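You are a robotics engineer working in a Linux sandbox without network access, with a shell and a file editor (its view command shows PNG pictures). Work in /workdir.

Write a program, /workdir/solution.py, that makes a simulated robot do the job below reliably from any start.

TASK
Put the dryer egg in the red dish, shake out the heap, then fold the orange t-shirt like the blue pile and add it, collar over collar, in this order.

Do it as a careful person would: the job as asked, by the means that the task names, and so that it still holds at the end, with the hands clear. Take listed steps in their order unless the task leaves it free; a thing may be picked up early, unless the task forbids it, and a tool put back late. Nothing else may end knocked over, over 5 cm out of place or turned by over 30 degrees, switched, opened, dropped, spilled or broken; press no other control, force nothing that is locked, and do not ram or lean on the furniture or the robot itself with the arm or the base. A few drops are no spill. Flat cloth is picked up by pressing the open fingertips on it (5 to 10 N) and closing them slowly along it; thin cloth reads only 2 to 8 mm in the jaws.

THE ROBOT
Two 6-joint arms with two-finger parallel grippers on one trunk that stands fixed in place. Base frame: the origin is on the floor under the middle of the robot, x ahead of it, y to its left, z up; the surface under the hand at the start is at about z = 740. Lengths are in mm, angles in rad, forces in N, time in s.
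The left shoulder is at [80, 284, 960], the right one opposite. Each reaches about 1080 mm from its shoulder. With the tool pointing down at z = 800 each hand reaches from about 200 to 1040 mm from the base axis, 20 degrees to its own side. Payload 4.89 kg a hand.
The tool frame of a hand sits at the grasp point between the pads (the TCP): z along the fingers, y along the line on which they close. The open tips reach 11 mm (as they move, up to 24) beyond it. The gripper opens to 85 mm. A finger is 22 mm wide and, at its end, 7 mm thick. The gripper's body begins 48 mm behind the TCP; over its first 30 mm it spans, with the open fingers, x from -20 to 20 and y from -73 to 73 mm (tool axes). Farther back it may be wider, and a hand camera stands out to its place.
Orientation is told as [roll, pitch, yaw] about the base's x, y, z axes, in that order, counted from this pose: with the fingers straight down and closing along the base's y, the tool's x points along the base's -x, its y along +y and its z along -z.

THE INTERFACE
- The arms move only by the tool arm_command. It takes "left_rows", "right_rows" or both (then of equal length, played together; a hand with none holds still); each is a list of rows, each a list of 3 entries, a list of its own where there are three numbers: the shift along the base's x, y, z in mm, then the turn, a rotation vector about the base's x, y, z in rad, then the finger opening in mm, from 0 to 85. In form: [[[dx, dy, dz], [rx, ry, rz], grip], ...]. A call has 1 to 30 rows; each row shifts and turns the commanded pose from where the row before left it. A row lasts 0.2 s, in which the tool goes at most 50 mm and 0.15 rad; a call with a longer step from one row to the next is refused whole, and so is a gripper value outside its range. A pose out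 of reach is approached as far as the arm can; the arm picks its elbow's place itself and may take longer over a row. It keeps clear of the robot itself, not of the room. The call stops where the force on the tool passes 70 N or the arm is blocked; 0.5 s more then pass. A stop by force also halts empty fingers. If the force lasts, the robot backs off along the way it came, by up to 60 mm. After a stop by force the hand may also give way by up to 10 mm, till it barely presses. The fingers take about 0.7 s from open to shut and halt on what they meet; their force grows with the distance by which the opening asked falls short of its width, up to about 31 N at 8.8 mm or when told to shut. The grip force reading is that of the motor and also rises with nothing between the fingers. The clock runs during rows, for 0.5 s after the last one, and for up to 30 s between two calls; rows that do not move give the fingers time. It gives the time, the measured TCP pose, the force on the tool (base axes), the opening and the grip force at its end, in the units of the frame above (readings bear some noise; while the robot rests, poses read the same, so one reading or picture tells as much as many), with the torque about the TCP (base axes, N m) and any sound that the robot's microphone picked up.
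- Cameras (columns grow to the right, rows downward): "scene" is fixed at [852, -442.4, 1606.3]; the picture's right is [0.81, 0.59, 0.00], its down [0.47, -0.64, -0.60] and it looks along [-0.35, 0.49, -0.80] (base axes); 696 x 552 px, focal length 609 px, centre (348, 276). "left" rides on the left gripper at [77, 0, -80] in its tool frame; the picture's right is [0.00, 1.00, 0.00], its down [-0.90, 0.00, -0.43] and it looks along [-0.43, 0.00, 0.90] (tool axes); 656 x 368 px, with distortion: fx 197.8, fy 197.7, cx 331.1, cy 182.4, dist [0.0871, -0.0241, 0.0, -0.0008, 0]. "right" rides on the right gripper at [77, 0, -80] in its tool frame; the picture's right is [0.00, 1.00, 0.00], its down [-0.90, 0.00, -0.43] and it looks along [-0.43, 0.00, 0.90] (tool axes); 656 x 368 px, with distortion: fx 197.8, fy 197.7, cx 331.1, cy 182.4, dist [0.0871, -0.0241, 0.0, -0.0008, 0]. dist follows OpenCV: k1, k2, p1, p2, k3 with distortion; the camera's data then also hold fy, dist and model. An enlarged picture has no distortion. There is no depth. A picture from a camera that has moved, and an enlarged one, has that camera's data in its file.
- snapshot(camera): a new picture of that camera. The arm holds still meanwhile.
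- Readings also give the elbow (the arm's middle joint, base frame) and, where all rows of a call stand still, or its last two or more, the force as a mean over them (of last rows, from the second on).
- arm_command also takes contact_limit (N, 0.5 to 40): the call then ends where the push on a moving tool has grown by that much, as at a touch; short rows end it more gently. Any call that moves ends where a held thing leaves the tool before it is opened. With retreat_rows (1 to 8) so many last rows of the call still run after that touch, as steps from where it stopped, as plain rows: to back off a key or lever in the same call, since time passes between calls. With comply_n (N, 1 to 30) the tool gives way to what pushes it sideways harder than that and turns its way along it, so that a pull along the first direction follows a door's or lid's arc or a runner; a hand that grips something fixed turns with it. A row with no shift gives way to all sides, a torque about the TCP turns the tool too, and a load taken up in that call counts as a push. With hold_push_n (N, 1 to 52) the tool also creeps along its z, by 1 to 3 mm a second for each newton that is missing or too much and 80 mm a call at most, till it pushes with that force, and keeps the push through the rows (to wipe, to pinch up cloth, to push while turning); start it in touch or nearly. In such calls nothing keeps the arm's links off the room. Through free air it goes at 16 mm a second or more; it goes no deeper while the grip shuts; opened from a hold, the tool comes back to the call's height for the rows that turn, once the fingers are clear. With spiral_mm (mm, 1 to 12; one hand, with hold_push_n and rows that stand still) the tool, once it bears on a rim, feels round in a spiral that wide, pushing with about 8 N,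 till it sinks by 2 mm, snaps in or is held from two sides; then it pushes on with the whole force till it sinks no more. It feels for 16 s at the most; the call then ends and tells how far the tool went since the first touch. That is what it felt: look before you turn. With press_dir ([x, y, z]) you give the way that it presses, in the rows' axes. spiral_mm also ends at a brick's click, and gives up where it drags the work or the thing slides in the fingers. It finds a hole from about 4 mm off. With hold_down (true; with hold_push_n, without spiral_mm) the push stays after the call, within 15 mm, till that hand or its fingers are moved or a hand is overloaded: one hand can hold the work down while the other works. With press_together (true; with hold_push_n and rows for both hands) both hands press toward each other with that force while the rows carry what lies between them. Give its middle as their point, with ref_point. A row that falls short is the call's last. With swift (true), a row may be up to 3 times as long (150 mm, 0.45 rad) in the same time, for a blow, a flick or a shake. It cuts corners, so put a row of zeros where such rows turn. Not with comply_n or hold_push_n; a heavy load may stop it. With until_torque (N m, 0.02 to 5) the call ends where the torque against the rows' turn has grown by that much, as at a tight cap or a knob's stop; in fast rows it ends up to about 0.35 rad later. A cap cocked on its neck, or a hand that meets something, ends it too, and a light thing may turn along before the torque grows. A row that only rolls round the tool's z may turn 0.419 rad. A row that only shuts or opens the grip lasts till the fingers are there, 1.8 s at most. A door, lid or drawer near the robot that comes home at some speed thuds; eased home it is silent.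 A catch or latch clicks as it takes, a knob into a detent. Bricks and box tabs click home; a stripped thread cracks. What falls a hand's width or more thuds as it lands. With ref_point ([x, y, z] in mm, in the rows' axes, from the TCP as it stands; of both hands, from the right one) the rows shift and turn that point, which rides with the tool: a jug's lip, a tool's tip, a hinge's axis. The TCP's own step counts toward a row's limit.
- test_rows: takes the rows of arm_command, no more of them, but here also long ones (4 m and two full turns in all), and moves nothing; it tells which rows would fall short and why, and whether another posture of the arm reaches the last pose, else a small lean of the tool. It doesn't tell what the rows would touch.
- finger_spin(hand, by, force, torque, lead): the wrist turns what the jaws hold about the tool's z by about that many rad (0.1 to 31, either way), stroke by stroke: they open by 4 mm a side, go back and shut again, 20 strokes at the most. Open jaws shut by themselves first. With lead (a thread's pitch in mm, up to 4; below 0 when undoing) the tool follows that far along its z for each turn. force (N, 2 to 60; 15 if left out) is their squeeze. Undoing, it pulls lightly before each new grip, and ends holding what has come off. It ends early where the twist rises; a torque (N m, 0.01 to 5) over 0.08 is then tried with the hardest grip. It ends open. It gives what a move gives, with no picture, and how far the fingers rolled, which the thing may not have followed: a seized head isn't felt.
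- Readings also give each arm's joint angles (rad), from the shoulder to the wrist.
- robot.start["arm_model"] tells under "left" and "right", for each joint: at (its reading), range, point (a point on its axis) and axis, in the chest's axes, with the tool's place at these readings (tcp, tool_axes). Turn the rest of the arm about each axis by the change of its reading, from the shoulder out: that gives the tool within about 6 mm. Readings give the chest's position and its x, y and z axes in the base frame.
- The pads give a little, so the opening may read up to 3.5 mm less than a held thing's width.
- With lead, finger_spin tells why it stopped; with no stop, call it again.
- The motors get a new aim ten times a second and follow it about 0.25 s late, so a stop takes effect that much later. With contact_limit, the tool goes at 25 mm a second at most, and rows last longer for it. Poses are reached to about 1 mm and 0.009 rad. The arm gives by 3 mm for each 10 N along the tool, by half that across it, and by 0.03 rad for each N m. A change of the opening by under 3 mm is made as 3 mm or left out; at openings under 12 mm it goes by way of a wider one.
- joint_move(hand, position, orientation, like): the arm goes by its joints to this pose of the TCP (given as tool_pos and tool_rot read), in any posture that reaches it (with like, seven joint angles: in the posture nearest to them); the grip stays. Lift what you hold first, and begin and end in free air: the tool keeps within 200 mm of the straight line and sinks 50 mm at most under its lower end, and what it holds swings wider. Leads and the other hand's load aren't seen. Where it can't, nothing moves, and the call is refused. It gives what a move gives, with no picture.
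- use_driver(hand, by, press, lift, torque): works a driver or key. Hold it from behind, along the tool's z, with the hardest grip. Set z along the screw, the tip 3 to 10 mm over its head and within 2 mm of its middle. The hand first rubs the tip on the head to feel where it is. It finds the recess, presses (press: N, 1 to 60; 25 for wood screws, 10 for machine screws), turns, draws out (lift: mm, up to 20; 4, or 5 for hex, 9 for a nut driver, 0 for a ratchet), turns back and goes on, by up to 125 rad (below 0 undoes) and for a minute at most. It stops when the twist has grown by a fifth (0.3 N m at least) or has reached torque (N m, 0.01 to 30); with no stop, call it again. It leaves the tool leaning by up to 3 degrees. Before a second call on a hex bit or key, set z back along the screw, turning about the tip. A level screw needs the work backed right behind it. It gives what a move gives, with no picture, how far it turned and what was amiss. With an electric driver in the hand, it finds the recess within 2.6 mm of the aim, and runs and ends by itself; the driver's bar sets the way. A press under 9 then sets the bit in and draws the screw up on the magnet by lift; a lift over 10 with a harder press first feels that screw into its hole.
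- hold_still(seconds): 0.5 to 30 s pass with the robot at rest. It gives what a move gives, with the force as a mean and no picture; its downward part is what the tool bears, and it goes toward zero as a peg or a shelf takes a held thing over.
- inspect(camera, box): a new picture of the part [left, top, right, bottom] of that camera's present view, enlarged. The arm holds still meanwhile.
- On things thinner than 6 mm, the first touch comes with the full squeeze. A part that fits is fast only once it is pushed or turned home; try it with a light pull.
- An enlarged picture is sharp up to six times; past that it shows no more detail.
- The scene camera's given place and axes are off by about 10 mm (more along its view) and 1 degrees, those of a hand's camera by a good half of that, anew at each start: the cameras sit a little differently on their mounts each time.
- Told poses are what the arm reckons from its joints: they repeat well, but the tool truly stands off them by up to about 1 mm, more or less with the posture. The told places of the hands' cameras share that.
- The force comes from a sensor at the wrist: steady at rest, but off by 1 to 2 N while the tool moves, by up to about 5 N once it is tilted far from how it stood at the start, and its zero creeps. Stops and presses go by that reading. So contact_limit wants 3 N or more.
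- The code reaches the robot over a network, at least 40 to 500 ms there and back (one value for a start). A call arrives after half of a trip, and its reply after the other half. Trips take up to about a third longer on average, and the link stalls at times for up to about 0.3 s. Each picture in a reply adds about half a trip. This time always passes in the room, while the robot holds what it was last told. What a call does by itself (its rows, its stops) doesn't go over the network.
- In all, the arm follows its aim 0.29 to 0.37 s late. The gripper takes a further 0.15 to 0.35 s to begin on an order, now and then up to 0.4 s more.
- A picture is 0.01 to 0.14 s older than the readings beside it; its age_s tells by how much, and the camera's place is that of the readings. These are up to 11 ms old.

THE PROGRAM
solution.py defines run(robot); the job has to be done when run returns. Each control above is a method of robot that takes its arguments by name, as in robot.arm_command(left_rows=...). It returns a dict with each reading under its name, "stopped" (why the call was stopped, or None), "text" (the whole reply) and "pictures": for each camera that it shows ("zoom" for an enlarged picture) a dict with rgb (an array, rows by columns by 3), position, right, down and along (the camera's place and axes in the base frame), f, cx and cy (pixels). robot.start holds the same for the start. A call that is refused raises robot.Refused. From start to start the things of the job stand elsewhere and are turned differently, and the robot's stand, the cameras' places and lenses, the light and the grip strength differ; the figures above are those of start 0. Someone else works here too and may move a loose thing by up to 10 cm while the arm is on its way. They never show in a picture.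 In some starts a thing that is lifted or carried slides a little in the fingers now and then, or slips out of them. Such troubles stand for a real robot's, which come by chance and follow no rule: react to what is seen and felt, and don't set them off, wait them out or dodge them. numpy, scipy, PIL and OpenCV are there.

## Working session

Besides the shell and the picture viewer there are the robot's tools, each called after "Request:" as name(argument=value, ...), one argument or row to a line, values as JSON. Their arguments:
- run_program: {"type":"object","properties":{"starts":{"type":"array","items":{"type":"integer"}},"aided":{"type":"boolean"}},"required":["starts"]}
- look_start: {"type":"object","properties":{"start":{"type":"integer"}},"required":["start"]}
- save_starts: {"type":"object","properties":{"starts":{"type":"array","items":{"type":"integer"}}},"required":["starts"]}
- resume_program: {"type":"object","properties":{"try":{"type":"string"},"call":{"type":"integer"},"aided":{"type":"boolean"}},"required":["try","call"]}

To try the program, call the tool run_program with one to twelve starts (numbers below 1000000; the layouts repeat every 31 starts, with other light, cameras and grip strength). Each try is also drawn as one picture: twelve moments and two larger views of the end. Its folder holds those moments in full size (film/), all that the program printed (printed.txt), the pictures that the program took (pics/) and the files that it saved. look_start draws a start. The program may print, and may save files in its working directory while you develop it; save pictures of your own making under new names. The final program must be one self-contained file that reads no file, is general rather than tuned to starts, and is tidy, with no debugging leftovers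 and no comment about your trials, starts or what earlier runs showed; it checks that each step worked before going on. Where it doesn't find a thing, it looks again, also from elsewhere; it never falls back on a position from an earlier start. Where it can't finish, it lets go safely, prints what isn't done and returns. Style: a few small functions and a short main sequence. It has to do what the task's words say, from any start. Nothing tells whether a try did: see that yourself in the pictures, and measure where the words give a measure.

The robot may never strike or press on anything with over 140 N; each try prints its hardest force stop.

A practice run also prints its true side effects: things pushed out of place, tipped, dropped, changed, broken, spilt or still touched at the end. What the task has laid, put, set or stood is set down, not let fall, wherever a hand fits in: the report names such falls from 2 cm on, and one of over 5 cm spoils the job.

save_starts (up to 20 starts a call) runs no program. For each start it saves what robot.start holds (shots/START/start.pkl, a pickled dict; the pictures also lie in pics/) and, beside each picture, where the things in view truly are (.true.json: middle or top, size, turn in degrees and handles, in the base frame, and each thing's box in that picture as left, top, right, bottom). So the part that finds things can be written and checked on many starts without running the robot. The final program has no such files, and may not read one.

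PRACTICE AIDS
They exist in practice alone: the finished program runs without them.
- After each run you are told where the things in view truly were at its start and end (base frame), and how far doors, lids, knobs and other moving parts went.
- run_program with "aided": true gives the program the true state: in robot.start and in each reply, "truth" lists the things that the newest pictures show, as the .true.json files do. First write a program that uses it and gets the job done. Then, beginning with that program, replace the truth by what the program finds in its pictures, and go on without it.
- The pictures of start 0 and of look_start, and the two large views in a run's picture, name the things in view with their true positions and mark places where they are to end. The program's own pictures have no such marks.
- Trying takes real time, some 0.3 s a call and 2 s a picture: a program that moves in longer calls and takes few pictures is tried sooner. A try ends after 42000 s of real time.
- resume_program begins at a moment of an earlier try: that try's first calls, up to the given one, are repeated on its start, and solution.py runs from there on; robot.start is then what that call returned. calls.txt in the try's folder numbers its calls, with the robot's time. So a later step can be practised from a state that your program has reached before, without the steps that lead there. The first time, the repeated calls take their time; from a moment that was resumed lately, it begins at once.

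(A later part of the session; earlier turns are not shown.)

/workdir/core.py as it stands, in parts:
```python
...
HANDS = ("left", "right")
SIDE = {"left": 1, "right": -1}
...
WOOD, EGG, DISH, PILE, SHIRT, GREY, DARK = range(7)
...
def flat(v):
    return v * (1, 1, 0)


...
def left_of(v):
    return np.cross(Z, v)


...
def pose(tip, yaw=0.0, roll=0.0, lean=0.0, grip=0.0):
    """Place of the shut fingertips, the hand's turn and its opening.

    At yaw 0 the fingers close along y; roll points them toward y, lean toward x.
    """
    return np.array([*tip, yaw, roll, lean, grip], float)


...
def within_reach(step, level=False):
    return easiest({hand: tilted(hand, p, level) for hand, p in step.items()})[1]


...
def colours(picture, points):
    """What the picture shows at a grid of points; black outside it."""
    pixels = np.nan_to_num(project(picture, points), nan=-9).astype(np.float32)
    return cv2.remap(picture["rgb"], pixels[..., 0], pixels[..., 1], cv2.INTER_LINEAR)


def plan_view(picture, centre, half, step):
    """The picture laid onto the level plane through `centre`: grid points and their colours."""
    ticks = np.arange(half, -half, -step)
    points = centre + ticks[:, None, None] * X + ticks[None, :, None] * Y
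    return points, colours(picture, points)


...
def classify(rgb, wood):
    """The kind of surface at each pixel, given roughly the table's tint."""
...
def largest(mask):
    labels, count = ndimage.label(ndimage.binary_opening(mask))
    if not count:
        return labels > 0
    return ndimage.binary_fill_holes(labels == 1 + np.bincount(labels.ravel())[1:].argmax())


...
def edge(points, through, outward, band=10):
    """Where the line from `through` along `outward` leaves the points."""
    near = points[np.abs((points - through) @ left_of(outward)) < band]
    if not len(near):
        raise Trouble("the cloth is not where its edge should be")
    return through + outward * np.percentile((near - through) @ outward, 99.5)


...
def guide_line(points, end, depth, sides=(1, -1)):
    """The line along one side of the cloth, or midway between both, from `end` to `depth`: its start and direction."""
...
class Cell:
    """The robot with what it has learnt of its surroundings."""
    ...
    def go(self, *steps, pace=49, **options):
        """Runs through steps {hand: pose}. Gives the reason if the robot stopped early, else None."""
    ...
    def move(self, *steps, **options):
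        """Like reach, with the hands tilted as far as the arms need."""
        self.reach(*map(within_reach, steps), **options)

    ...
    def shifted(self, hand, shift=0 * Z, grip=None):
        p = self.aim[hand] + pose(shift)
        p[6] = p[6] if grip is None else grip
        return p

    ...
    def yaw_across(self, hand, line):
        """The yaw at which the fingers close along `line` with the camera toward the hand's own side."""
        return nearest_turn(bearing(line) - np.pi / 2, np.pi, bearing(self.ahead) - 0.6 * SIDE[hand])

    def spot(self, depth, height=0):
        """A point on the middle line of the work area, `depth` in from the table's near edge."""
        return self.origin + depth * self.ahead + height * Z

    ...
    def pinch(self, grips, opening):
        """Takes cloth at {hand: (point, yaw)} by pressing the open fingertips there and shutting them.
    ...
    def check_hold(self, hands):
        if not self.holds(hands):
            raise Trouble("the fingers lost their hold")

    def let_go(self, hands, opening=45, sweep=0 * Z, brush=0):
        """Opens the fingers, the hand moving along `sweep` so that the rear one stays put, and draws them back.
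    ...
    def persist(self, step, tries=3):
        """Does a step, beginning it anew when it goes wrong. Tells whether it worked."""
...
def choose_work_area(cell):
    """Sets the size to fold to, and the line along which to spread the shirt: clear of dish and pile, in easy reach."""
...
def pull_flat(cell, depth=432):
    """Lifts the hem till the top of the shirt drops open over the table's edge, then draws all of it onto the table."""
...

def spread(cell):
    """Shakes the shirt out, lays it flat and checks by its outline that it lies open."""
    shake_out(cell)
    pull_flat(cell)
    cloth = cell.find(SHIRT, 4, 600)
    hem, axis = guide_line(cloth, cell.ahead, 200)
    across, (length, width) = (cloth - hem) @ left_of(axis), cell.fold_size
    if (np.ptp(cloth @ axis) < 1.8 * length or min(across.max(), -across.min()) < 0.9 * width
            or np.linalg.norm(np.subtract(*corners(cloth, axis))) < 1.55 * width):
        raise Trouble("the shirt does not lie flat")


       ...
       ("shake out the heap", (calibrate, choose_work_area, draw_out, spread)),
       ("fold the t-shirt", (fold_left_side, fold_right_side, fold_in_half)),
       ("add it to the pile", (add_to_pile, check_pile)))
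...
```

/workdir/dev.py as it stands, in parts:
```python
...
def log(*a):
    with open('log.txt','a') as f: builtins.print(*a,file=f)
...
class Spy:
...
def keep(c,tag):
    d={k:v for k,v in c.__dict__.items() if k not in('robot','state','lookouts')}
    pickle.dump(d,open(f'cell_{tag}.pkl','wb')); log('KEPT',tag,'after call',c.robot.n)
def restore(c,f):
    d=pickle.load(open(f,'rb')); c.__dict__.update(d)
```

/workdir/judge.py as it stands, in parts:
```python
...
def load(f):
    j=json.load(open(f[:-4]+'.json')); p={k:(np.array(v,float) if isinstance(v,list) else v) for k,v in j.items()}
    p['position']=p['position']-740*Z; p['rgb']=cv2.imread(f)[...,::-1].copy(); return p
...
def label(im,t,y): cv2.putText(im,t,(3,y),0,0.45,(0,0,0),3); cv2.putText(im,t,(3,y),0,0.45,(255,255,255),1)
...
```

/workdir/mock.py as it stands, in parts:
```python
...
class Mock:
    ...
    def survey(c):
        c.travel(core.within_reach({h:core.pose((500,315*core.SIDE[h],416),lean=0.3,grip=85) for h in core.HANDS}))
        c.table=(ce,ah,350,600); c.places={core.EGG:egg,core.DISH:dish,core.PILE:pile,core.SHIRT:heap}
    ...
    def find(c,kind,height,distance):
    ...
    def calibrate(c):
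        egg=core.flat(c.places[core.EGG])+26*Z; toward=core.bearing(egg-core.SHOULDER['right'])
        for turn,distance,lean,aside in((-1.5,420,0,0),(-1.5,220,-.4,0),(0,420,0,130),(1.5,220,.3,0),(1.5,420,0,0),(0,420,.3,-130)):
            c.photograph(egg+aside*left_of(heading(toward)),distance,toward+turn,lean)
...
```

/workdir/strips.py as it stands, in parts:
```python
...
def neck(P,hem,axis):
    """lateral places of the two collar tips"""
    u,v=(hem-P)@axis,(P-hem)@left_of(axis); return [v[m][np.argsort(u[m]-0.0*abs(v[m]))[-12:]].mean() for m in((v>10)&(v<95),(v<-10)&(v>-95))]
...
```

```bash
cd /workdir && cat judge.py strips.py && cat tmp/driver_full.py && ls tmp | head -80
```

```text
"""python judge.py RUNS SIZE COLS : pile before, bundle and result from the program's own pictures, in the pile's frame"""
import sys,glob,json,cv2,re; sys.path.insert(0,'/workdir')
from core import *
W=np.array([.19,.31])
def load(f):
    j=json.load(open(f[:-4]+'.json')); p={k:(np.array(v,float) if isinstance(v,list) else v) for k,v in j.items()}
    p['position']=p['position']-740*Z; p['rgb']=cv2.imread(f)[...,::-1].copy(); return p
def seen(p,kind,h):
    c=p['position']+p['along']*(h-p['position'][2])/p['along'][2]; G,rgb=plan_view(p,c,260,1.0)
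    return G[largest(ndimage.binary_closing(classify(rgb,W)==kind,iterations=2))]
def view(p,c,axis,h,S,half=150):
    t=np.linspace(half,-half,S); return colours(p,flat(c)+h*Z+t[:,None,None]*axis+t[None,:,None]*left_of(axis))
def label(im,t,y): cv2.putText(im,t,(3,y),0,0.45,(0,0,0),3); cv2.putText(im,t,(3,y),0,0.45,(255,255,255),1)
if __name__=='__main__':
    S,n=int(sys.argv[2]),int(sys.argv[3]); L=[]
    for r in sorted([r for p in sys.argv[1].split(',') for r in glob.glob('runs/'+p)],key=lambda f:[int(x) for x in re.findall(r'\d+',f)]):
        F=sorted(glob.glob(r+'/pics/*_zoom.png')); P=[load(f) for f in F[-10:]]
        k=max(i for i,p in enumerate(P) if len(seen(p,PILE,34))>30000); B=seen(P[k],PILE,34); c,axis,size=folded_outline(B); left=left_of(axis)
        O=seen(P[-1],SHIRT,54); d=flat(O)-c; u,v=d@axis,d@left
        out=[np.percentile(x,99.8)-s/2 for x,s in((u,size[0]),(-u,size[0]),(v,size[1]),(-v,size[1]))]
        ce,ax,sz=rectangle(O,axis); a,b=(flat(O)-ce)@ax,(flat(O)-ce)@left_of(ax)
        def stick(x,y):
            e=np.array([x[(y>t)&(y<t+6)].max() for t in np.arange(np.percentile(y,12),np.percentile(y,88),6)]); return x.max()-np.median(e)
        st=[stick(a,b),stick(-a,b),stick(b,a),stick(-b,a)]
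        t1=f"{sz[0]-size[0]:+.0f}x{sz[1]-size[1]:+.0f} {np.degrees(bearing(ax)-bearing(axis)):+.0f}d fill {len(O)/sz[0]/sz[1]:.2f}"; t2="F%+.0f N%+.0f L%+.0f R%+.0f"%tuple(out)
        print(r[5:],f'pile {size[0]:.0f}x{size[1]:.0f}',t1,t2,'stick',np.round(st).astype(int).tolist(),open(r+'/printed.txt').read().strip()[:150])
        ims=[view(P[-1],c,axis,54,S)]
        if len(sys.argv)>4:
            Q=seen(P[k+1],SHIRT,18); cb,ab,_=rectangle(Q,axis); ims.insert(0,view(P[k+1],cb,ab,18,S))
        if not L: L.append(view(P[k],c,axis,34,S)); L+=[L[0]*0]*(len(ims)-1)
        q=S/300; cv2.rectangle(ims[-1],(int(S/2-size[1]/2*q),int(S/2-size[0]/2*q)),(int(S/2+size[1]/2*q),int(S/2+size[0]/2*q)),(0,255,0),1)
        label(ims[-1],r[5:].replace('_start',':')+' '+t1,14); label(ims[-1],t2,S-5); L+=ims
    while len(L)%n: L.append(L[0]*0)
    cv2.imwrite('tmp/v.png',np.vstack([np.hstack(L[i:i+n]) for i in range(0,len(L),n)])[...,::-1])
"""python strips.py RUNS : flat, left-folded and strip views (collar end) from the program's own pictures"""
import sys,glob,re; sys.path.insert(0,'/workdir')
from judge import *
def seen2(p,h):
    c=p['position']+p['along']*(h-p['position'][2])/p['along'][2]; G,rgb=plan_view(p,c,400,1.5)
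    return flat(G[largest(ndimage.binary_closing(classify(rgb,W)==SHIRT,iterations=2))])
def neck(P,hem,axis):
    """lateral places of the two collar tips"""
    u,v=(hem-P)@axis,(P-hem)@left_of(axis); return [v[m][np.argsort(u[m]-0.0*abs(v[m]))[-12:]].mean() for m in((v>10)&(v<95),(v<-10)&(v>-95))]
L=[]
for r in sorted([r for p in sys.argv[1].split(',') for r in glob.glob('runs/'+p)]):
    A=sorted(glob.glob(r+'/pics/*.png')); k=max(i for i,f in enumerate(A) if f.endswith('_right.png')); ah=heading(np.pi/4) if int(r.split('start')[1])%31==1 else X
    fl,one,st=[load(A[k-j]) for j in(6,4,1)]; F,O,S=seen2(fl,4),seen2(one,4),seen2(st,6)
    hem,axis=guide_line(F,ah,200); t=neck(F,hem,axis); v=(F-hem)@left_of(axis)
    h2,a2=guide_line(S,ah,0.8*np.ptp(S@ah)); n=np.percentile((h2-S)@a2,99.9); t2=neck(S,h2,a2)
    e=[(edge(S,h2-(n-d)*a2,s*left_of(a2),8)-h2)@left_of(a2) for d in(45,80) for s in(1,-1)]
    print(r[5:],f'flat L{np.ptp(F@axis):.0f} l{v.max():.0f} r{-v.min():.0f} neck {np.mean(t):+.0f}(w{t[0]-t[1]:.0f}) | strip L{n:.0f} neck {np.mean(t2):+.0f}(w{t2[0]-t2[1]:.0f}) sides45 {e[0]:.0f}/{e[1]:.0f} sides80 {e[2]:.0f}/{e[3]:.0f}')
    for p,c,a,half,w in((fl,hem-300*axis,axis,270,300),(st,h2-(n-120)*a2,a2,140,190)):
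        y=np.linspace(150,-150,200)*(1 if p is fl else .95); x=np.linspace(half,-half,w)
        im=colours(p,c+5*Z+(np.linspace(1,-1,190)*(170 if p is fl else 140))[:,None,None]*a+x[None,:,None]*left_of(a)); im[::6,w//2]=(0,0,255); label(im,r[-3:],14); L.append(im)
while len(L)%8: L.append(L[len(L)%2]*0)
cv2.imwrite('tmp/v.png',np.vstack([np.hstack(L[i:i+8]) for i in range(0,len(L),8)])[...,::-1])
import sys,os,pickle,traceback; sys.path.insert(0,'/workdir')
import dev
from dev import log
from core import *
import core
_hd=core.hem_drift
def hem_drift(cell,expected,axis):
    d=_hd(cell,expected,axis); log('DRIFT along %.0f left %.0f'%(d@axis,d@left_of(axis))); return d
core.hem_drift=hem_drift
def run(robot):
    S=int(os.getcwd().split('start')[-1]); spy=dev.Spy(robot); c=Cell(spy)
    for _,steps in core.JOB:
        for f in steps:
            if not c.persist(getattr(core,f.__name__),tries=2):
                log('FAILED',f.__name__); spy.snapshot(camera='scene'); c.photograph(c.spot(230,4),700); return
            if f is spread: dev.keep(c,'flat')
            if f is fold_right_side: dev.keep(c,'strip')
            if f is fold_in_half: dev.relief(c,flat(c.places[SHIRT])+15*Z,'bundle'); dev.keep(c,'bundle')
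            if f is add_to_pile:
                ce,ax=c.pile; pickle.dump((ce,ax,c.fold_size),open('pile.pkl','wb')); dev.relief(c,ce+55*Z,'end')
    c.park()
all_left.png
all_right.png
all_scene.png
ana.py
cal.py
col.py
core_015.py
core_016.py
core_019.py
core_020.py
drift.py
driver_full.py
dry_start0
dry_start1
dry_start10
dry_start100
dry_start101
dry_start102
dry_start103
dry_start104
dry_start105
dry_start106
dry_start107
dry_start108
dry_start109
dry_start11
dry_start110
dry_start111
dry_start112
dry_start113
dry_start114
dry_start115
dry_start116
dry_start117
dry_start118
dry_start119
dry_start12
dry_start120
dry_start121
dry_start122
dry_start123
dry_start124
dry_start125
dry_start126
dry_start127
dry_start128
dry_start129
dry_start13
dry_start130
dry_start131
dry_start132
dry_start133
dry_start134
dry_start135
dry_start136
dry_start137
dry_start138
dry_start139
dry_start14
dry_start140
dry_start141
dry_start142
dry_start143
dry_start144
dry_start145
dry_start146
dry_start147
dry_start148
dry_start149
dry_start15
dry_start150
dry_start151
dry_start152
dry_start153
dry_start154
dry_start155
dry_start157
dry_start159
dry_start16
dry_start161
```

```bash
cd /workdir && sed -n 300,520p core.py
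```

```text
        self.origin, self.ahead, self.left = 0 * X, X, Y

    def take_measured_poses(self, hands):
        for hand in hands:
            turn = Rotation.from_euler("xyz", self.state[hand + "_tool_rot"])
            yaw, roll, pitch = turn.as_euler("ZXY")
            tip = self.state[hand + "_tool_pos"] - turn.apply(24 * Z) - TABLE_HEIGHT * Z
            self.aim[hand] = pose(tip, nearest_turn(yaw, 2 * np.pi, self.aim[hand][3]), roll, -pitch, self.aim[hand][6])

    def go(self, *steps, pace=49, **options):
        """Runs through steps {hand: pose}. Gives the reason if the robot stopped early, else None."""
        hands = [hand for hand in HANDS if any(hand in step for step in steps)]
        rows = {hand: [] for hand in hands}
        for step in steps:
            count = 1
            for hand, p in step.items():
                change = p - self.aim[hand]
                twist = np.abs(change[3:6]).sum()
                count = max(count, (np.linalg.norm(change[:3]) + 24 * twist) / pace,
                            twist / (0.44 if options.get("swift") else 0.147))
            for hand in hands:
                goal = step.get(hand, self.aim[hand])
                path = [tool(p) for p in np.linspace(self.aim[hand], goal, int(np.ceil(count)) + 1)]
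                rows[hand] += [[(b - a).tolist(), (s * r.inv()).as_rotvec().tolist(), goal[6]]
                               for (a, r), (b, s) in zip(path, path[1:])]
                self.aim[hand] = goal
        for first in range(0, len(rows[hands[0]]), 30):
            self.state.update(self.robot.arm_command(
                **{hand + "_rows": rows[hand][first:first + 30] for hand in hands}, **options))
            reason = self.state["stopped"] or ("out of reach" if "out of reach" in self.state["text"] else None)
            if reason:
                self.take_measured_poses(hands)
                return reason
        return None

    def reach(self, *steps, **options):
        """Like go, but an early stop is trouble."""
        reason = self.go(*steps, **options)
        if reason:
            raise Trouble(reason)

    def move(self, *steps, **options):
        """Like reach, with the hands tilted as far as the arms need."""
        self.reach(*map(within_reach, steps), **options)

    def travel(self, step):
        """Takes the hands through free air, one after the other if the arms would else come too close."""
        def route(early, turns):
            poses = [dict(self.aim)]
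            for hands in turns:
                poses.append({**poses[-1], **{h: halfway(h, self.aim[h], step[h], early) for h in hands if h in step}})
                poses.append({**poses[-1], **{h: step[h] for h in hands if h in step}})
            return poses

        def room(poses):
            return min(40, *(gap(*(arm(hand, a[hand] + t * (b[hand] - a[hand]))[1] for hand in HANDS))
                             for a, b in zip(poses, poses[1:]) for t in np.linspace(0, 1, 8)))

        orders = [HANDS], [["left"], ["right"]], [["right"], ["left"]]
        return self.go(*max((route(early, turns) for early in (False, True) for turns in orders), key=room)[1:])

    def shifted(self, hand, shift=0 * Z, grip=None):
        p = self.aim[hand] + pose(shift)
        p[6] = p[6] if grip is None else grip
        return p

    def parked(self, hand):
        return pose((330, 580 * SIDE[hand], 300), -0.8 * SIDE[hand], grip=self.aim[hand][6])

    def park(self):
        self.travel({hand: self.parked(hand) for hand in HANDS})

    def yaw_across(self, hand, line):
        """The yaw at which the fingers close along `line` with the camera toward the hand's own side."""
        return nearest_turn(bearing(line) - np.pi / 2, np.pi, bearing(self.ahead) - 0.6 * SIDE[hand])

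    def spot(self, depth, height=0):
        """A point on the middle line of the work area, `depth` in from the table's near edge."""
        return self.origin + depth * self.ahead + height * Z

    def abreast(self, depth, height, span):
        """Poses for both hands, `span` apart on either side of that line."""
        return {hand: pose(self.spot(depth, height) + SIDE[hand] * span / 2 * self.left,
                           self.yaw_across(hand, self.ahead)) for hand in HANDS}

    def picture(self, reply):
        picture = next(iter(reply["pictures"].values()))
        return dict(picture, position=picture["position"] - TABLE_HEIGHT * Z)

    def photograph(self, target, distance, yaw=None, lean=0.0):
        """An enlarged picture from the right hand with the target in its middle."""
        yaw = bearing(target - SHOULDER["right"]) if yaw is None else yaw
        views = []
        for tilt in TILTS:
            ahead, _, back = tool(pose(target, yaw, lean=lean + tilt))[1].as_matrix().T
            views.append(pose(target + (0.985 * distance - 104) * back + (77 - 0.17 * distance) * ahead,
                              yaw, lean=lean + tilt, grip=85))
        step = easiest({"left": [self.parked("left")], "right": views})[1]
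        if self.travel(step):
            for hand in HANDS:
                self.go({hand: step[hand]})
        return remounted(self.picture(self.robot.inspect(camera="right", box=[150, 0, 510, 230])), self.mount)

    def find(self, kind, height, distance):
        """The points that a thing covers at this height. Looks again till it is seen whole, from above."""
        for _ in range(4):
            if kind in self.places:
                near = flat(self.places.pop(kind)) + height * Z
                points, rgb = plan_view(self.photograph(near, distance), near, 0.7 * distance, distance / 400)
                seen = largest(ndimage.binary_closing(classify(rgb, self.wood) == kind, iterations=2))
                if seen.sum() > 200:
                    self.places[kind] = points[seen].mean(0)
                    whole = ndimage.binary_erosion(rgb.any(-1), iterations=4)[seen].all()
                    if whole and np.linalg.norm(self.places[kind] - near) < 0.2 * distance:
                        return points[seen]
                    distance *= 1 if whole else 1.1
                    continue
            survey(self)
        raise Trouble(f"the {NAMES[kind]} was not found")

    def press_down(self, step, force=6):
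        """Sets the fingertips on the cloth at these poses, with about this force."""
        self.reach({hand: p + pose(25 * Z) for hand, p in step.items()})
        unloaded = {hand: self.state[hand + "_force"][2] for hand in step}
        self.reach({hand: p + pose(10 * Z) for hand, p in step.items()}, step)
        for _ in range(3):
            excess = {hand: self.state[hand + "_force"][2] - unloaded[hand] - force for hand in step}
            if max(map(abs, excess.values())) < 3:
                return
            self.reach({hand: self.shifted(hand, excess[hand] / 4 * Z) for hand in step})

    def pinch(self, grips, opening):
        """Takes cloth at {hand: (point, yaw)} by pressing the open fingertips there and shutting them.

        A hand that gets too little takes a wider bite.
        """
        low = within_reach({hand: pose(point, yaw, grip=opening) for hand, (point, yaw) in grips.items()}, level=True)
        self.travel(within_reach({hand: p + pose(130 * Z) for hand, p in low.items()}))
        for bite in np.minimum(opening + np.array([0, 12, 24]), 85):
            self.press_down({hand: p + pose(-shortening(bite) * Z, grip=bite - opening) for hand, p in low.items()})
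            self.reach({hand: self.shifted(hand, grip=0) for hand in low})
            low = {hand: p for hand, p in low.items() if not self.holds([hand], 1.8)}
            if not low:
                return
        raise Trouble("the fingers got no cloth")

    def holds(self, hands, thickness=1):
        return all(self.state[hand + "_gripper_width"] > self.aim[hand][6] + thickness for hand in hands)

    def check_hold(self, hands):
        if not self.holds(hands):
            raise Trouble("the fingers lost their hold")

    def let_go(self, hands, opening=45, sweep=0 * Z, brush=0):
        """Opens the fingers, the hand moving along `sweep` so that the rear one stays put, and draws them back.

        With `brush`, they first stroke on that far, which uncurls the cloth's edge.
        """
        gaps = (*np.linspace(14, opening, 3), opening) if sweep.any() else (opening,)
        self.go(*({hand: self.shifted(hand, width / 2 * sweep, width) for hand in hands} for width in gaps))
        if brush:
            self.go(within_reach({hand: self.shifted(hand, brush * (sweep + Z / 4)) for hand in hands}), pace=12)
        self.go(within_reach({hand: self.shifted(hand, tool(self.aim[hand])[1].apply(25 * Z) + 45 * Z)
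                              for hand in hands}))

    def back_off(self):
        """Sets down what the hands hold and lets go."""
        holding = [hand for hand in HANDS if self.holds([hand])]
        if holding:
            self.go({hand: self.shifted(hand, (6 - self.aim[hand][2]) * Z) for hand in holding}, contact_limit=5)
        for hand in HANDS:
            self.let_go([hand], max(56, self.aim[hand][6]))

    def persist(self, step, tries=3):
        """Does a step, beginning it anew when it goes wrong. Tells whether it worked."""
        for _ in range(tries):
            try:
                step(self)
                return True
            except (Trouble, self.robot.Refused, ValueError, IndexError, cv2.error) as trouble:
                print(f"{step.__name__}: {trouble}")
                self.back_off()
        return False


# Getting to know the table

def survey(cell):
    """Looks round with both hands, each time from elsewhere, for the table and the rough places of the things."""
    lookout, views = np.array(next(cell.lookouts)), []
    for lean in (-0.25, 0.3):
        cell.travel(within_reach({hand: pose(lookout * (1, SIDE[hand], 1), lean=lean, grip=85) for hand in HANDS}))
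        for hand in HANDS:
            points, rgb = plan_view(cell.picture(cell.robot.snapshot(camera=hand)), 750 * X, 1100, 5)
            kinds, wood = surfaces(rgb, cell.wood)
            views.append(kinds)
    cell.wood = wood
    count = {kind: (np.array(views) == kind).sum(0) for kind in range(DARK)}
    cell.table = centre, ahead, depth, length = fit_table(points, np.sign(count[WOOD] - count[GREY]))
    inside = (abs((points - centre) @ ahead) < depth - 10) & (abs((points - centre) @ left_of(ahead)) < length - 10)
    for kind in NAMES:
        seen = largest(inside & (count[kind] >= count[WOOD].clip(1)))
        if seen.any():
            cell.places[kind] = points[seen].mean(0)


def calibrate(cell):
    """Finds how the right camera really sits on its mount by seeing the egg from several sides."""
    egg = flat(cell.places[EGG]) + 26 * Z
    toward = bearing(egg - SHOULDER["right"])
    sightings = []
    for turn, distance, lean, aside in ((-1.5, 420, 0, 0), (-1.5, 220, -.4, 0), (0, 420, 0, 130),
                                        (1.5, 220, .3, 0), (1.5, 420, 0, 0), (0, 420, .3, -130)):
        picture = cell.photograph(egg + aside * left_of(heading(toward)), distance, toward + turn, lean)
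        rows, columns = np.nonzero(largest(classify(picture["rgb"], cell.wood) == EGG))
        if not len(rows):
            raise Trouble("the egg is out of view")
        rays = np.column_stack([columns - picture["cx"], rows - picture["cy"], 0 * rows + picture["f"]])
        ray = (rays / np.linalg.norm(rays, axis=1, keepdims=True) ** 4).sum(0)
        sightings.append((picture, ray[:2] / ray[2] * picture["f"] + (picture["cx"], picture["cy"])))
```

```bash
cd /workdir && python strips.py '042_*' && cat dev.py && ls runs | tail -40
```

```text
042_start435 flat L435 l252 r211 neck +23(w70) | strip L433 neck -1(w93) sides45 87/-84 sides80 87/-88
042_start440 flat L426 l244 r214 neck +24(w73) | strip L423 neck +25(w91) sides45 80/-81 sides80 82/-83
042_start442 flat L437 l256 r231 neck +15(w87) | strip L434 neck +3(w95) sides45 84/-87 sides80 84/-86
042_start443 flat L435 l245 r212 neck +20(w68) | strip L432 neck +6(w93) sides45 85/-83 sides80 84/-86
042_start449 flat L431 l246 r222 neck +20(w71) | strip L431 neck +9(w90) sides45 86/-85 sides80 87/-87
042_start451 flat L414 l249 r220 neck +17(w64) | strip L423 neck +0(w28) sides45 76/-73 sides80 79/-76
042_start456 flat L425 l250 r227 neck -5(w36) | strip L421 neck -5(w82) sides45 75/-81 sides80 86/-85
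042_start459 flat L418 l249 r223 neck +8(w54) | strip L434 neck +23(w93) sides45 84/-87 sides80 84/-85
042_start460 flat L436 l252 r227 neck +13(w72) | strip L434 neck -0(w99) sides45 86/-85 sides80 89/-86
042_start461 flat L435 l246 r227 neck +19(w81) | strip L437 neck +7(w95) sides45 83/-81 sides80 85/-83
042_start463 flat L422 l257 r228 neck +3(w44) | strip L427 neck +21(w95) sides45 78/-78 sides80 80/-81
042_start464 flat L429 l248 r227 neck -2(w31) | strip L431 neck -13(w83) sides45 82/-89 sides80 89/-89
"""Logging wrapper for practice runs."""
import sys,os,time,builtins,pickle,inspect as _i
import numpy as np, cv2, core
np.set_printoptions(precision=1,suppress=True,linewidth=200)
def log(*a):
    with open('log.txt','a') as f: builtins.print(*a,file=f)
SKIP=('go','run','<module>','move','reach','persist','<lambda>','g','plan_view')
def stack(): return [x.function for x in _i.stack(0)[1:12] if x.function not in SKIP and os.path.basename(x.filename) in('core.py','solution.py')]
class Spy:
    def __init__(s,robot):
        s.r=robot; s.start=robot.start; s.Refused=robot.Refused; s.t0=time.time(); s.T={}; s.n=0; s.note(robot.start); s.cell=None
    def note(s,r):
        seen=set()
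        for t in r.get('truth',[]):
            if t['name'] not in seen: s.T[t['name']]=t; seen.add(t['name'])
    def __getattr__(s,k):
        f=getattr(s.r,k)
        def g(**kw):
            r=f(**kw); s.note(r); s.n+=1
            who='<'.join(stack())
            if k=='arm_command':
                notes=[l for l in r['text'].split('\n') if not l.startswith(('left_','right_','clock','chest')) and 'joints allow' not in l and l!=r['stopped']]
                log(f"{s.n} [{r.get('clock')}|{time.time()-s.t0:.0f}] {who}",*[f"{h[0].upper()}{np.round(r[h+'_tool_pos']).astype(int)} r{np.round(r[h+'_tool_rot'],2).tolist()} w{r[h+'_gripper_width']} F{np.array(r[h+'_force'])}" for h in('left','right') if h+'_rows' in kw],r['stopped'] or '',*notes)
            elif 'truth' in r and 'orange t-shirt' in s.T and k=='inspect' and 'calibrate' not in who and 'egg' not in who:
                t=s.T['orange t-shirt']; log(s.n,'   shirt',{k:(np.array(v).astype(int).tolist() if isinstance(v,list) else v) for k,v in t.items() if k not in('name','box')})
            return r
        return g
_pv=core.plan_view; count=[0]
def plan_view(picture,centre,half,step):
    pts,rgb=_pv(picture,centre,half,step); count[0]+=1
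    fr=[x for x in _i.stack(0)[1:6]]; who=[x for x in stack() if x!='find']; kind=next((x.frame.f_locals['kind'] for x in fr if x.function=='find'),0)
    name=f'top_{count[0]:02d}_{who[0] if who else "end"}_{kind}'
    pickle.dump((pts[0,0],step,rgb),open(name+'.pkl','wb')); return pts,rgb
core.plan_view=plan_view
def relief(c,target,tag):
    """three views for an offline height map"""
    side=core.left_of(core.unit(core.flat(target-core.SHOULDER['right'])))
    P=[c.photograph(target+a*side,380) for a in(-75,75,0)]
    pickle.dump((target,P),open(f'relief_{tag}.pkl','wb'))
def keep(c,tag):
    d={k:v for k,v in c.__dict__.items() if k not in('robot','state','lookouts')}
    pickle.dump(d,open(f'cell_{tag}.pkl','wb')); log('KEPT',tag,'after call',c.robot.n)
def restore(c,f):
    d=pickle.load(open(f,'rb')); c.__dict__.update(d)
030_start385
030_start389
030_start390
030_start391
030_start397
030_start400
031_start220
032_start220
033_start220
034_start220
035_start220
036_start220
037_start220
038_start403
038_start406
038_start407
038_start411
038_start413
038_start414
038_start415
038_start417
038_start419
038_start423
038_start424
038_start426
039_start220
040_start220
041_start220
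042_start435
042_start440
042_start442
042_start443
042_start449
042_start451
042_start456
042_start459
042_start460
042_start461
042_start463
042_start464
```

View /workdir/tmp/v.png

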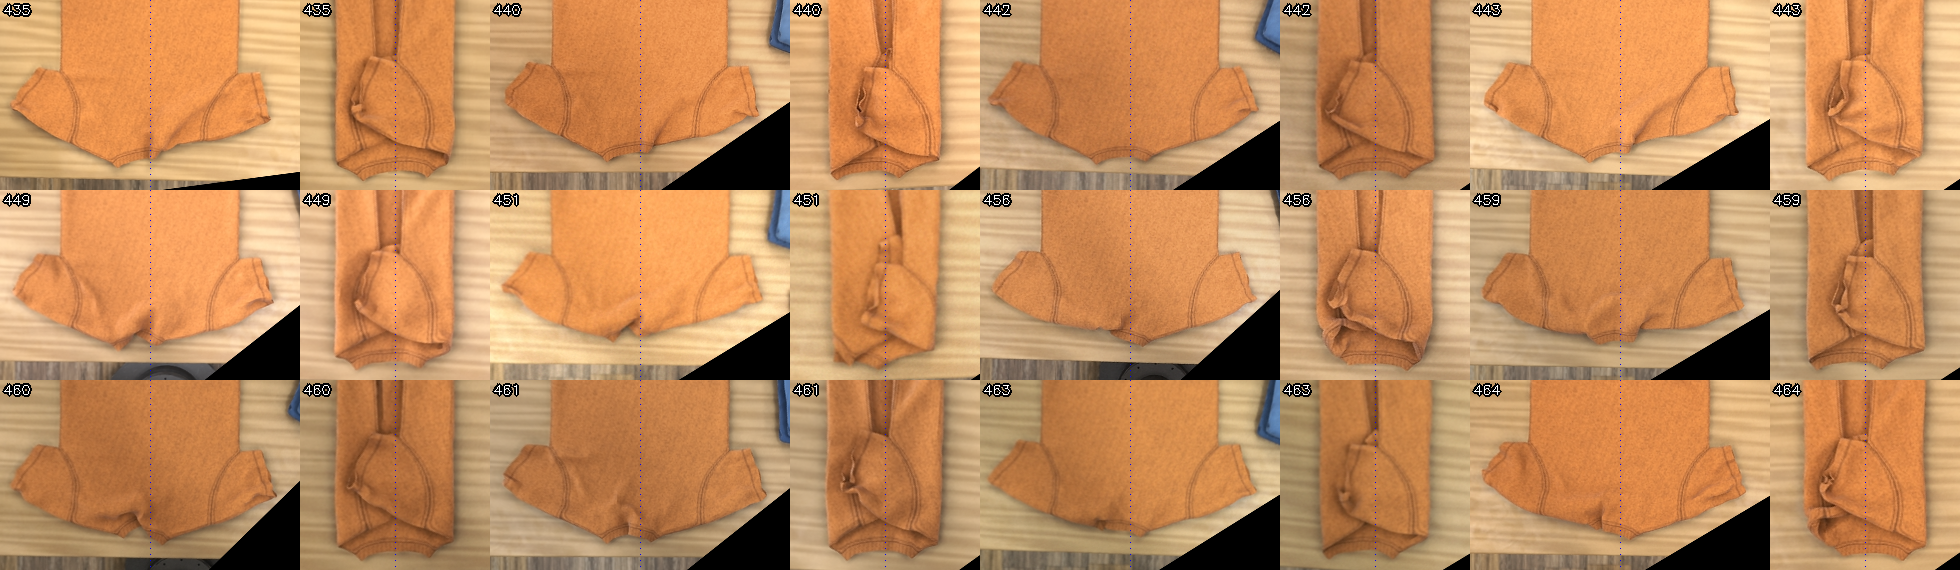

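```bash
cd /workdir && sed -n 520,570p core.py; ls runs/042_start451 runs/042_start451/pics runs/042_start451/film; cat runs/042_start451/calls.txt | head -150
```

```text
    def misfit(x):
        misses = [2 * (project(remounted(picture, x[:6]), x[6:]) - pixel) for picture, pixel in sightings]
        return np.concatenate([*misses, x[:3] / 4, x[3:6] / 0.007])

    cell.mount += least_squares(misfit, [*np.zeros(6), *egg], x_scale=[1, 1, 1, .002, .002, .002, 1, 1, 1]).x[:6]


def near_edge(cell, near, ahead):
    """A point on the table's near edge and the direction square to it, from a close look."""
    picture = cell.photograph(near + 60 * ahead, 400, bearing(ahead))
    depths, sides = np.arange(-60, 60, 1.5), np.arange(-180, 181, 12)
    points = near + depths[:, None, None] * ahead + sides[None, :, None] * left_of(ahead)
    light = colours(dict(picture, rgb=cv2.GaussianBlur(picture["rgb"], (0, 0), 1)), points)[..., 0].astype(float)
    steps = depths[np.cumsum(light - light.mean(0), 0).argmin(0)] + 0.75
    slope, offset = theilslopes(steps, sides, method="joint")[:2]
    return near + offset * ahead, unit(ahead - slope * left_of(ahead))


def choose_work_area(cell):
    """Sets the size to fold to, and the line along which to spread the shirt: clear of dish and pile, in easy reach."""
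    centre, ahead, depth, length = cell.table
    left, middle = left_of(ahead), centre - depth * ahead
    dish, pile = cell.find(DISH, 24, 350), cell.find(PILE, 34, 400)
    cell.fold_size = folded_outline(pile)[2]

    def stretch(origin):
        return max(np.linalg.norm(flat(origin + inward * ahead + SIDE[hand] * aside * left - SHOULDER[hand]))
                   for hand in HANDS for inward, aside in ((430, 160), (170, -240)))

    least = max(((dish - middle) @ left).max() + 280, ((pile - middle) @ left).max() + 250)
    places = [middle + aside * left for aside in np.linspace(min(least, length - 285), length - 285, 60)]
    cell.origin, cell.ahead = near_edge(cell, min(places, key=stretch), ahead)
    cell.left = left_of(cell.ahead)


# The egg

def set_egg_down(cell, place, yaw):
    """Carries the egg low over to a place and lowers it till it touches. Tells whether it got all the way down."""
    cell.move({"right": cell.shifted("right", (54 - cell.aim["right"][2]) * Z)},
              {"right": pose(place + 54 * Z, yaw, grip=30)})
    if cell.state["right_gripper_width"] < 36:
        raise Trouble("the egg slipped out of the fingers")
    cell.go({"right": cell.shifted("right", -50 * Z)}, pace=3, contact_limit=4)
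    return cell.aim["right"][2] < 24


def egg_is_in_dish(cell):
    dish = rectangle(cell.find(DISH, 24, 300), X)[0]
    return np.linalg.norm(flat(cell.find(EGG, 24, 300).mean(0)) - dish) < 40
runs/042_start451:
calls.txt
film
film.png
pics
printed.txt
solution.py

runs/042_start451/film:
00_0s.png
01_20s.png
02_40s.png
03_52s.png
04_73s.png
05_93s.png
06_115s.png
07_144s.png
08_174s.png
09_198s.png
10_234s.png
11_270s.png

runs/042_start451/pics:
000_left.json
000_left.png
000_right.json
000_right.png
000_scene.json
000_scene.png
002_left.json
002_left.png
003_right.json
003_right.png
005_left.json
005_left.png
006_right.json
006_right.png
009_zoom.json
009_zoom.png
011_zoom.json
011_zoom.png
023_zoom.json
023_zoom.png
025_zoom.json
025_zoom.png
028_zoom.json
028_zoom.png
030_zoom.json
030_zoom.png
033_zoom.json
033_zoom.png
035_zoom.json
035_zoom.png
038_zoom.json
038_zoom.png
040_zoom.json
040_zoom.png
043_zoom.json
043_zoom.png
045_zoom.json
045_zoom.png
048_zoom.json
048_zoom.png
050_zoom.json
050_zoom.png
064_zoom.json
064_zoom.png
080_zoom.json
080_zoom.png
093_zoom.json
093_zoom.png
095_zoom.json
095_zoom.png
097_zoom.json
097_zoom.png
119_zoom.json
119_zoom.png
121_zoom.json
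121_zoom.png
123_zoom.json
123_zoom.png
137_zoom.json
137_zoom.png
139_zoom.json
139_zoom.png
147_right.json
147_right.png
154_zoom.json
154_zoom.png
156_zoom.json
156_zoom.png
159_zoom.json
159_zoom.png
168_zoom.json
168_zoom.png
1 2.1 s arm_command
2 2.2 s snapshot
3 2.5 s snapshot
4 4.3 s arm_command
5 4.4 s snapshot
6 4.7 s snapshot
7 7.5 s arm_command
8 7.5 s inspect
9 10.7 s arm_command
10 10.7 s inspect
11 13.8 s arm_command
12 16.4 s arm_command
13 17.9 s arm_command
14 20.1 s arm_command
15 24.1 s arm_command
16 25.5 s arm_command
17 26.6 s arm_command
18 28.6 s arm_command
19 28.7 s inspect
20 30.2 s arm_command
21 30.2 s inspect
22 33.6 s arm_command
23 33.7 s inspect
24 35.9 s arm_command
25 35.9 s inspect
26 39.7 s arm_command
27 39.8 s inspect
28 43.5 s arm_command
29 43.6 s inspect
30 45.8 s arm_command
31 45.9 s inspect
32 49.6 s arm_command
33 49.7 s inspect
34 52.4 s arm_command
35 52.5 s inspect
36 54.7 s arm_command
37 54.8 s inspect
38 58.8 s arm_command
39 58.8 s inspect
40 61.7 s arm_command
41 61.8 s inspect
42 66.8 s arm_command
43 70.9 s arm_command
44 73.2 s arm_command
45 74.4 s arm_command
46 76.8 s arm_command
47 78.7 s arm_command
48 80.3 s arm_command
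49 81.5 s arm_command
50 85.9 s arm_command
51 86.1 s inspect
52 90.2 s arm_command
53 92.5 s arm_command
54 94.6 s arm_command
55 96.2 s arm_command
56 100.3 s arm_command
57 103.4 s arm_command
58 106.8 s arm_command
59 110.6 s arm_command
60 114.7 s arm_command
61 115.8 s arm_command
62 118.9 s arm_command
63 119.0 s inspect
64 123.4 s arm_command
65 124.7 s arm_command
66 125.9 s arm_command
67 126.8 s arm_command
68 128.6 s arm_command
69 135.6 s arm_command
70 137.1 s arm_command
71 138.3 s arm_command
72 143.7 s arm_command
73 143.8 s inspect
74 146.2 s arm_command
75 146.3 s inspect
76 147.8 s arm_command
77 148.0 s inspect
78 156.0 s arm_command
79 158.3 s arm_command
80 159.5 s arm_command
81 160.4 s arm_command
82 162.0 s arm_command
83 163.7 s arm_command
84 164.8 s arm_command
85 167.8 s arm_command
86 169.4 s arm_command
87 170.6 s arm_command
88 171.6 s arm_command
89 173.7 s arm_command
90 177.3 s arm_command
91 179.2 s arm_command
92 180.8 s arm_command
93 182.0 s arm_command
94 186.6 s arm_command
95 186.6 s inspect
96 188.2 s arm_command
97 188.2 s inspect
98 189.8 s arm_command
99 189.9 s inspect
100 195.6 s arm_command
101 197.9 s arm_command
102 199.1 s arm_command
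103 200.0 s arm_command
104 201.0 s arm_command
105 202.6 s arm_command
106 204.6 s arm_command
107 206.3 s arm_command
108 207.9 s arm_command
109 209.1 s arm_command
110 213.1 s arm_command
111 213.2 s inspect
112 214.7 s arm_command
113 214.8 s inspect
114 218.6 s arm_command
115 219.9 s arm_command
116 221.1 s arm_command
117 226.9 s arm_command
118 228.8 s arm_command
119 231.5 s arm_command
120 231.6 s snapshot
121 234.2 s arm_command
122 235.8 s arm_command
123 237.3 s arm_command
124 238.5 s arm_command
125 242.7 s arm_command
126 242.7 s inspect
127 245.6 s arm_command
128 245.7 s inspect
129 248.4 s arm_command
130 248.5 s inspect
131 251.2 s arm_command
132 253.0 s arm_command
133 256.7 s arm_command
134 261.7 s arm_command
135 263.3 s arm_command
136 264.4 s arm_command
137 266.5 s arm_command
138 266.5 s inspect
139 270.1 s arm_command
```

```bash
cd /workdir && cat > tmp/flats.py <<'E'
import sys,glob; sys.path.insert(0,'/workdir')
from judge import *
def seen2(p,h):
    c=p['position']+p['along']*(h-p['position'][2])/p['along'][2]; G,rgb=plan_view(p,c,400,1.5)
    return flat(G[largest(ndimage.binary_closing(classify(rgb,W)==SHIRT,iterations=2))])
L=[]
for s in sys.argv[1:]:
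    r='runs/042_start'+s
    A=sorted(glob.glob(r+'/pics/*.png')); k=max(i for i,f in enumerate(A) if f.endswith('_right.png'))
    for j in (6,4):
        p=load(A[k-j])
        if j==6: F=seen2(p,4); hem,axis=guide_line(F,X,200)
        c=hem-330*axis
        im=colours(p,c+4*Z+np.linspace(150,-150,300)[:,None,None]*axis+np.linspace(280,-280,560)[None,:,None]*left_of(axis))
        im[::6,280]=(0,0,255); im[::12,280-135]=(0,0,255); im[::12,280+135]=(0,0,255); label(im,s,14); L.append(im)
cv2.imwrite('tmp/v.png',np.vstack([np.hstack(L[i:i+2]) for i in range(0,len(L),2)])[...,::-1])
E
python tmp/flats.py 442 440 451 456
```

```text
(no output)
```

View /workdir/tmp/v.png

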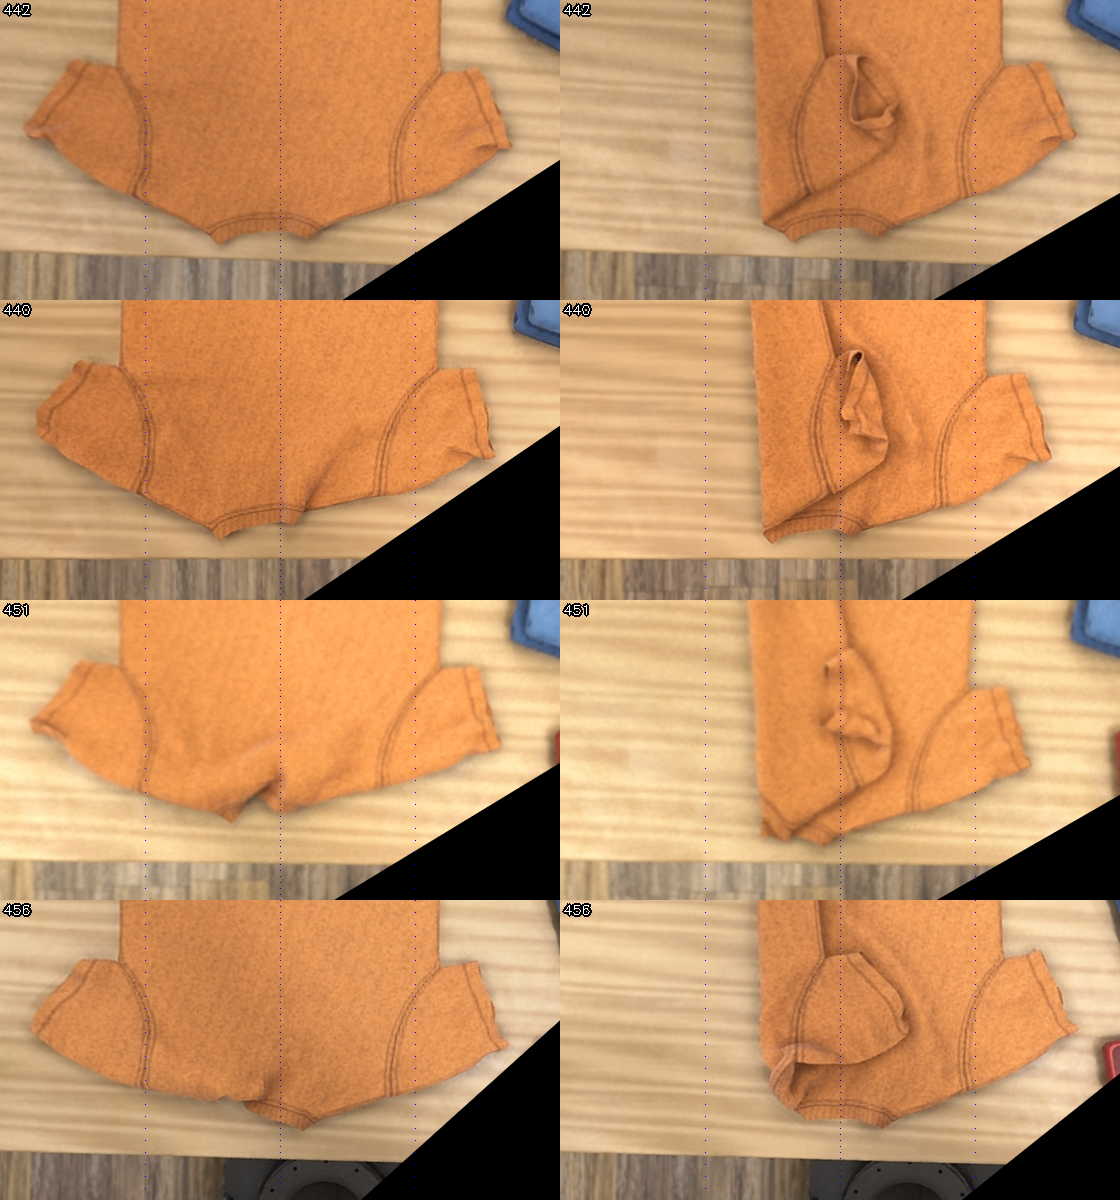

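```bash
cd /workdir && python - <<'E'
s=open('core.py').read()
new='''def smooth_shoulders(cell, sleeve=105):
    """Takes both shoulders, squares them to the body and pulls them taut, which draws the pleats out of the neck."""
    cloth = cell.find(SHIRT, 4, 600)
    hem, axis = guide_line(cloth, cell.ahead, 200)
    outward = {hand: SIDE[hand] * left_of(axis) for hand in HANDS}
    aside = {hand: ((cloth - hem) @ outward[hand]).max() - sleeve for hand in HANDS}
    grips = {hand: (edge(cloth, hem + aside[hand] * outward[hand], -axis, 6) + 12 * axis, cell.yaw_across(hand, axis))
             for hand in HANDS}
    middle = hem - max((hem - point) @ axis for point, _ in grips.values()) * axis
    cell.pinch(grips, 44)
    half = np.mean(list(aside.values()))
    square, wide = ({hand: pose(middle + (half + more) * outward[hand] + 25 * Z, grips[hand][1]) for hand in HANDS}
                    for more in (0, 45))
    cell.move(square, pace=20)
    cell.go(within_reach(wide), pace=5, contact_limit=3)
    cell.check_hold(HANDS)
    cell.go({hand: cell.shifted(hand, -21 * Z - 2 * outward[hand]) for hand in HANDS}, pace=20)
    cell.let_go(HANDS)


def spread(cell):'''
s=s.replace("def spread(cell):",new)
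s=s.replace("    pull_flat(cell)\n    cloth = cell.find(SHIRT, 4, 600)","    pull_flat(cell)\n    cloth = cell.find(SHIRT, 4, 600)")
s=s.replace('("fold the t-shirt", (fold_left_side,','("fold the t-shirt", (smooth_shoulders, fold_left_side,')
open('core.py','w').write(s)
E
cat > tmp/driver_flat.py <<'E'
import sys,os,pickle,traceback; sys.path.insert(0,'/workdir')
import dev
from dev import log
from core import *
import core
def run(robot):
    S=int(os.getcwd().split('start')[-1]); spy=dev.Spy(robot); c=Cell(spy); f=f'/workdir/tmp/cell_{S}.pkl'
    if os.path.exists(f):
        aim=c.aim; dev.restore(c,f); c.aim=aim
    else:
        survey(c); calibrate(c); choose_work_area(c); c.places[SHIRT]=c.spot(230); dev.keep(c,'flat'); os.system(f'cp cell_flat.pkl {f}')
    for f in (smooth_shoulders,fold_left_side,fold_right_side):
        if not c.persist(f,tries=1): log('FAILED',f.__name__); return
E
cp tmp/driver_flat.py solution.py; sed -n 66,76p runs/042_start456/calls.txt; cat mock.py | head -60
```

```text
66 118.1 s inspect
67 121.9 s arm_command
68 123.3 s arm_command
69 124.5 s arm_command
70 125.5 s arm_command
71 127.3 s arm_command
72 134.1 s arm_command
73 136.3 s arm_command
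74 137.5 s arm_command
75 141.2 s arm_command
76 141.4 s inspect
"""Kinematic stand-in with painted shapes: checks the code, row limits, reach and arm gaps."""
import numpy as np, pickle, json, os, sys, runpy, copy, cv2, inspect
sys.path.insert(0,'/workdir')
import core
from core import X,Y,Z,heading,left_of
from scipy.spatial.transform import Rotation as Rot
from scipy.spatial.distance import cdist
LAY=pickle.load(open('/workdir/tmp/layouts.pkl','rb')); LAY[18]['dish']=[340,-390]
class Mock:
    class Refused(Exception): pass
    def __init__(s,start):
        s.start=pickle.load(open(f'/workdir/shots/{start}/start.pkl','rb'))
        s.s=copy.deepcopy(s.start); s.n=0; s.t=0; s.bad=[]
    def reply(s,**k):
        r={a:b for a,b in s.s.items() if a not in('pictures','arm_model')}; r.update(text='',stopped=None,pictures={},clock=round(s.t,1)); r.update(k); return r
    def arm(s,h):
        R=Rot.from_euler('xyz',s.s[h+'_tool_rot']); e=R.as_euler('ZXY')
        p=core.pose(np.array(s.s[h+'_tool_pos'])-R.apply([0,0,24.])-[0,0,740],e[0],e[1],-e[2]); sp,b=core.arm(h,p)
        link=core.unit(b[35,:3]-b[27,:3]); fwd=R.apply([1,0,0.]); q6=np.arctan2(np.cross(link,fwd)@R.apply([0,0,-1.]),link@fwd)
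        return sp,b,q6,p
    def arm_command(s,swift=False,contact_limit=None,**kw):
        s.n+=1; k=3 if swift else 1
        rows={h:kw[h+'_rows'] for h in('left','right') if h+'_rows' in kw}
        N=len(next(iter(rows.values()))); assert 1<=N<=30
        stopped=None
        if contact_limit==3 or contact_limit==4: N=min(N,5 if contact_limit==3 else 15); stopped='the force on the tool changed by as much as was asked'
        worst={h:999 for h in rows}; near=999; q=0
        for i in range(N):
            for h in rows:
                d,w,g=rows[h][i]; assert np.linalg.norm(d)<=50*k and np.linalg.norm(w)<=0.15*k and 0<=g<=85,(d,w,g)
                s.s[h+'_tool_pos']=(np.array(s.s[h+'_tool_pos'])+d).tolist(); s.s[h+'_tool_rot']=(Rot.from_rotvec(w)*Rot.from_euler('xyz',s.s[h+'_tool_rot'])).as_euler('xyz').tolist(); s.s[h+'_gripper_width']=45 if g==30 else max(g,3.5)
            a={h:s.arm(h) for h in('left','right')}
            for h in rows: worst[h]=min(worst[h],a[h][0]); q=max(q,abs(a[h][2])); s.s[h+'_force']=[0,0,6*(a[h][3][2]<12)]
            A,B=a['left'][1],a['right'][1]; near=min(near,(cdist(A[:,:3],B[:,:3])-A[:,3:]-B[:,3]).min())
        lean=max(abs(a[h][3][5]) if a[h][3][2]<14 else 0 for h in rows)
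        if min(worst.values())<3 or near<10 or q>2.95 or lean>0.56:
            who='<'.join(f'{x.function}' for x in inspect.stack(0)[1:8] if x.function not in('go','g','move','dry','<module>','reach','run'))
            s.bad.append(f"   call {s.n} {who}: spare {[round(v) for v in worst.values()]} gap {near:.0f} q6 {q:.2f} lean {lean:.2f} ends {[np.round(s.s[h+'_tool_pos']).astype(int).tolist() for h in rows]}")
        s.t+=N*0.2+0.8
        return s.reply(stopped=stopped)
    def snapshot(s,camera): return s.reply(pictures={camera:s.start['pictures'][camera]})
    def inspect(s,camera,box): return s.reply(pictures={'zoom':s.start['pictures'][camera]})
    def hold_still(s,seconds): return s.reply()
def poly(P,o,axis):
    m=np.zeros((500,500),np.uint8); cv2.fillPoly(m,[(np.array(P)/2+250).astype(np.int32)],1)
    v,u=np.nonzero(m); return np.asarray(o,float)+((u-250)*2)[:,None]*left_of(axis)-((v-250)*2)[:,None]*axis
def shape(kind,hem,axis=X):
    P={'a':[(158,0),(158,215),(235,250),(235,270)],'b':[(158,0),(158,245),(195,245),(240,315),(140,390),(55,420),(0,410)],
       'strip':[(92,0),(92,400),(55,430),(0,420)],'bundle':[(95,200),(95,-10),(55,-30),(0,-20)]}
    l=P['strip' if kind=='c' else kind]; r=P['b' if kind=='c' else kind]
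    return poly(l+[(-u,v) for u,v in r[::-1]],hem,axis)
def dry(start,name=None,quiet=False):
    name=name or start; k=start%31; L=LAY[k]
    os.makedirs(f'/workdir/tmp/dry_start{name}',exist_ok=True); os.chdir(f'/workdir/tmp/dry_start{name}'); open('log.txt','w')
    pt=lambda p:np.array([*p[:2],0.]); ah=heading(np.pi/4 if k==1 else 0); e=left_of(ah)
    heap,dish,pile,egg=pt(L['heap']),pt(L['dish']),pt(L['pile'][0]),pt(L['egg']); pax=heading(np.radians(L['pile'][1]+90))
    ed=np.array([603,-103,0.]) if k==1 else np.array([round((dish[0]-88)/50)*50,0,0.])
    ce=np.array([871,123,0.]) if k==1 else np.array([ed[0]+350,pile[1]+355,0])
    sh=next(t for c in('scene','left','right') for t in json.load(open(f'/workdir/shots/{k}/pics/000_{c}.true.json'))['things'] if 'own_corners' in t)
    B,A=[pt(p) for p in sh['own_corners'][2:]]; u=core.unit(A-B); st=dict(n=0)
```

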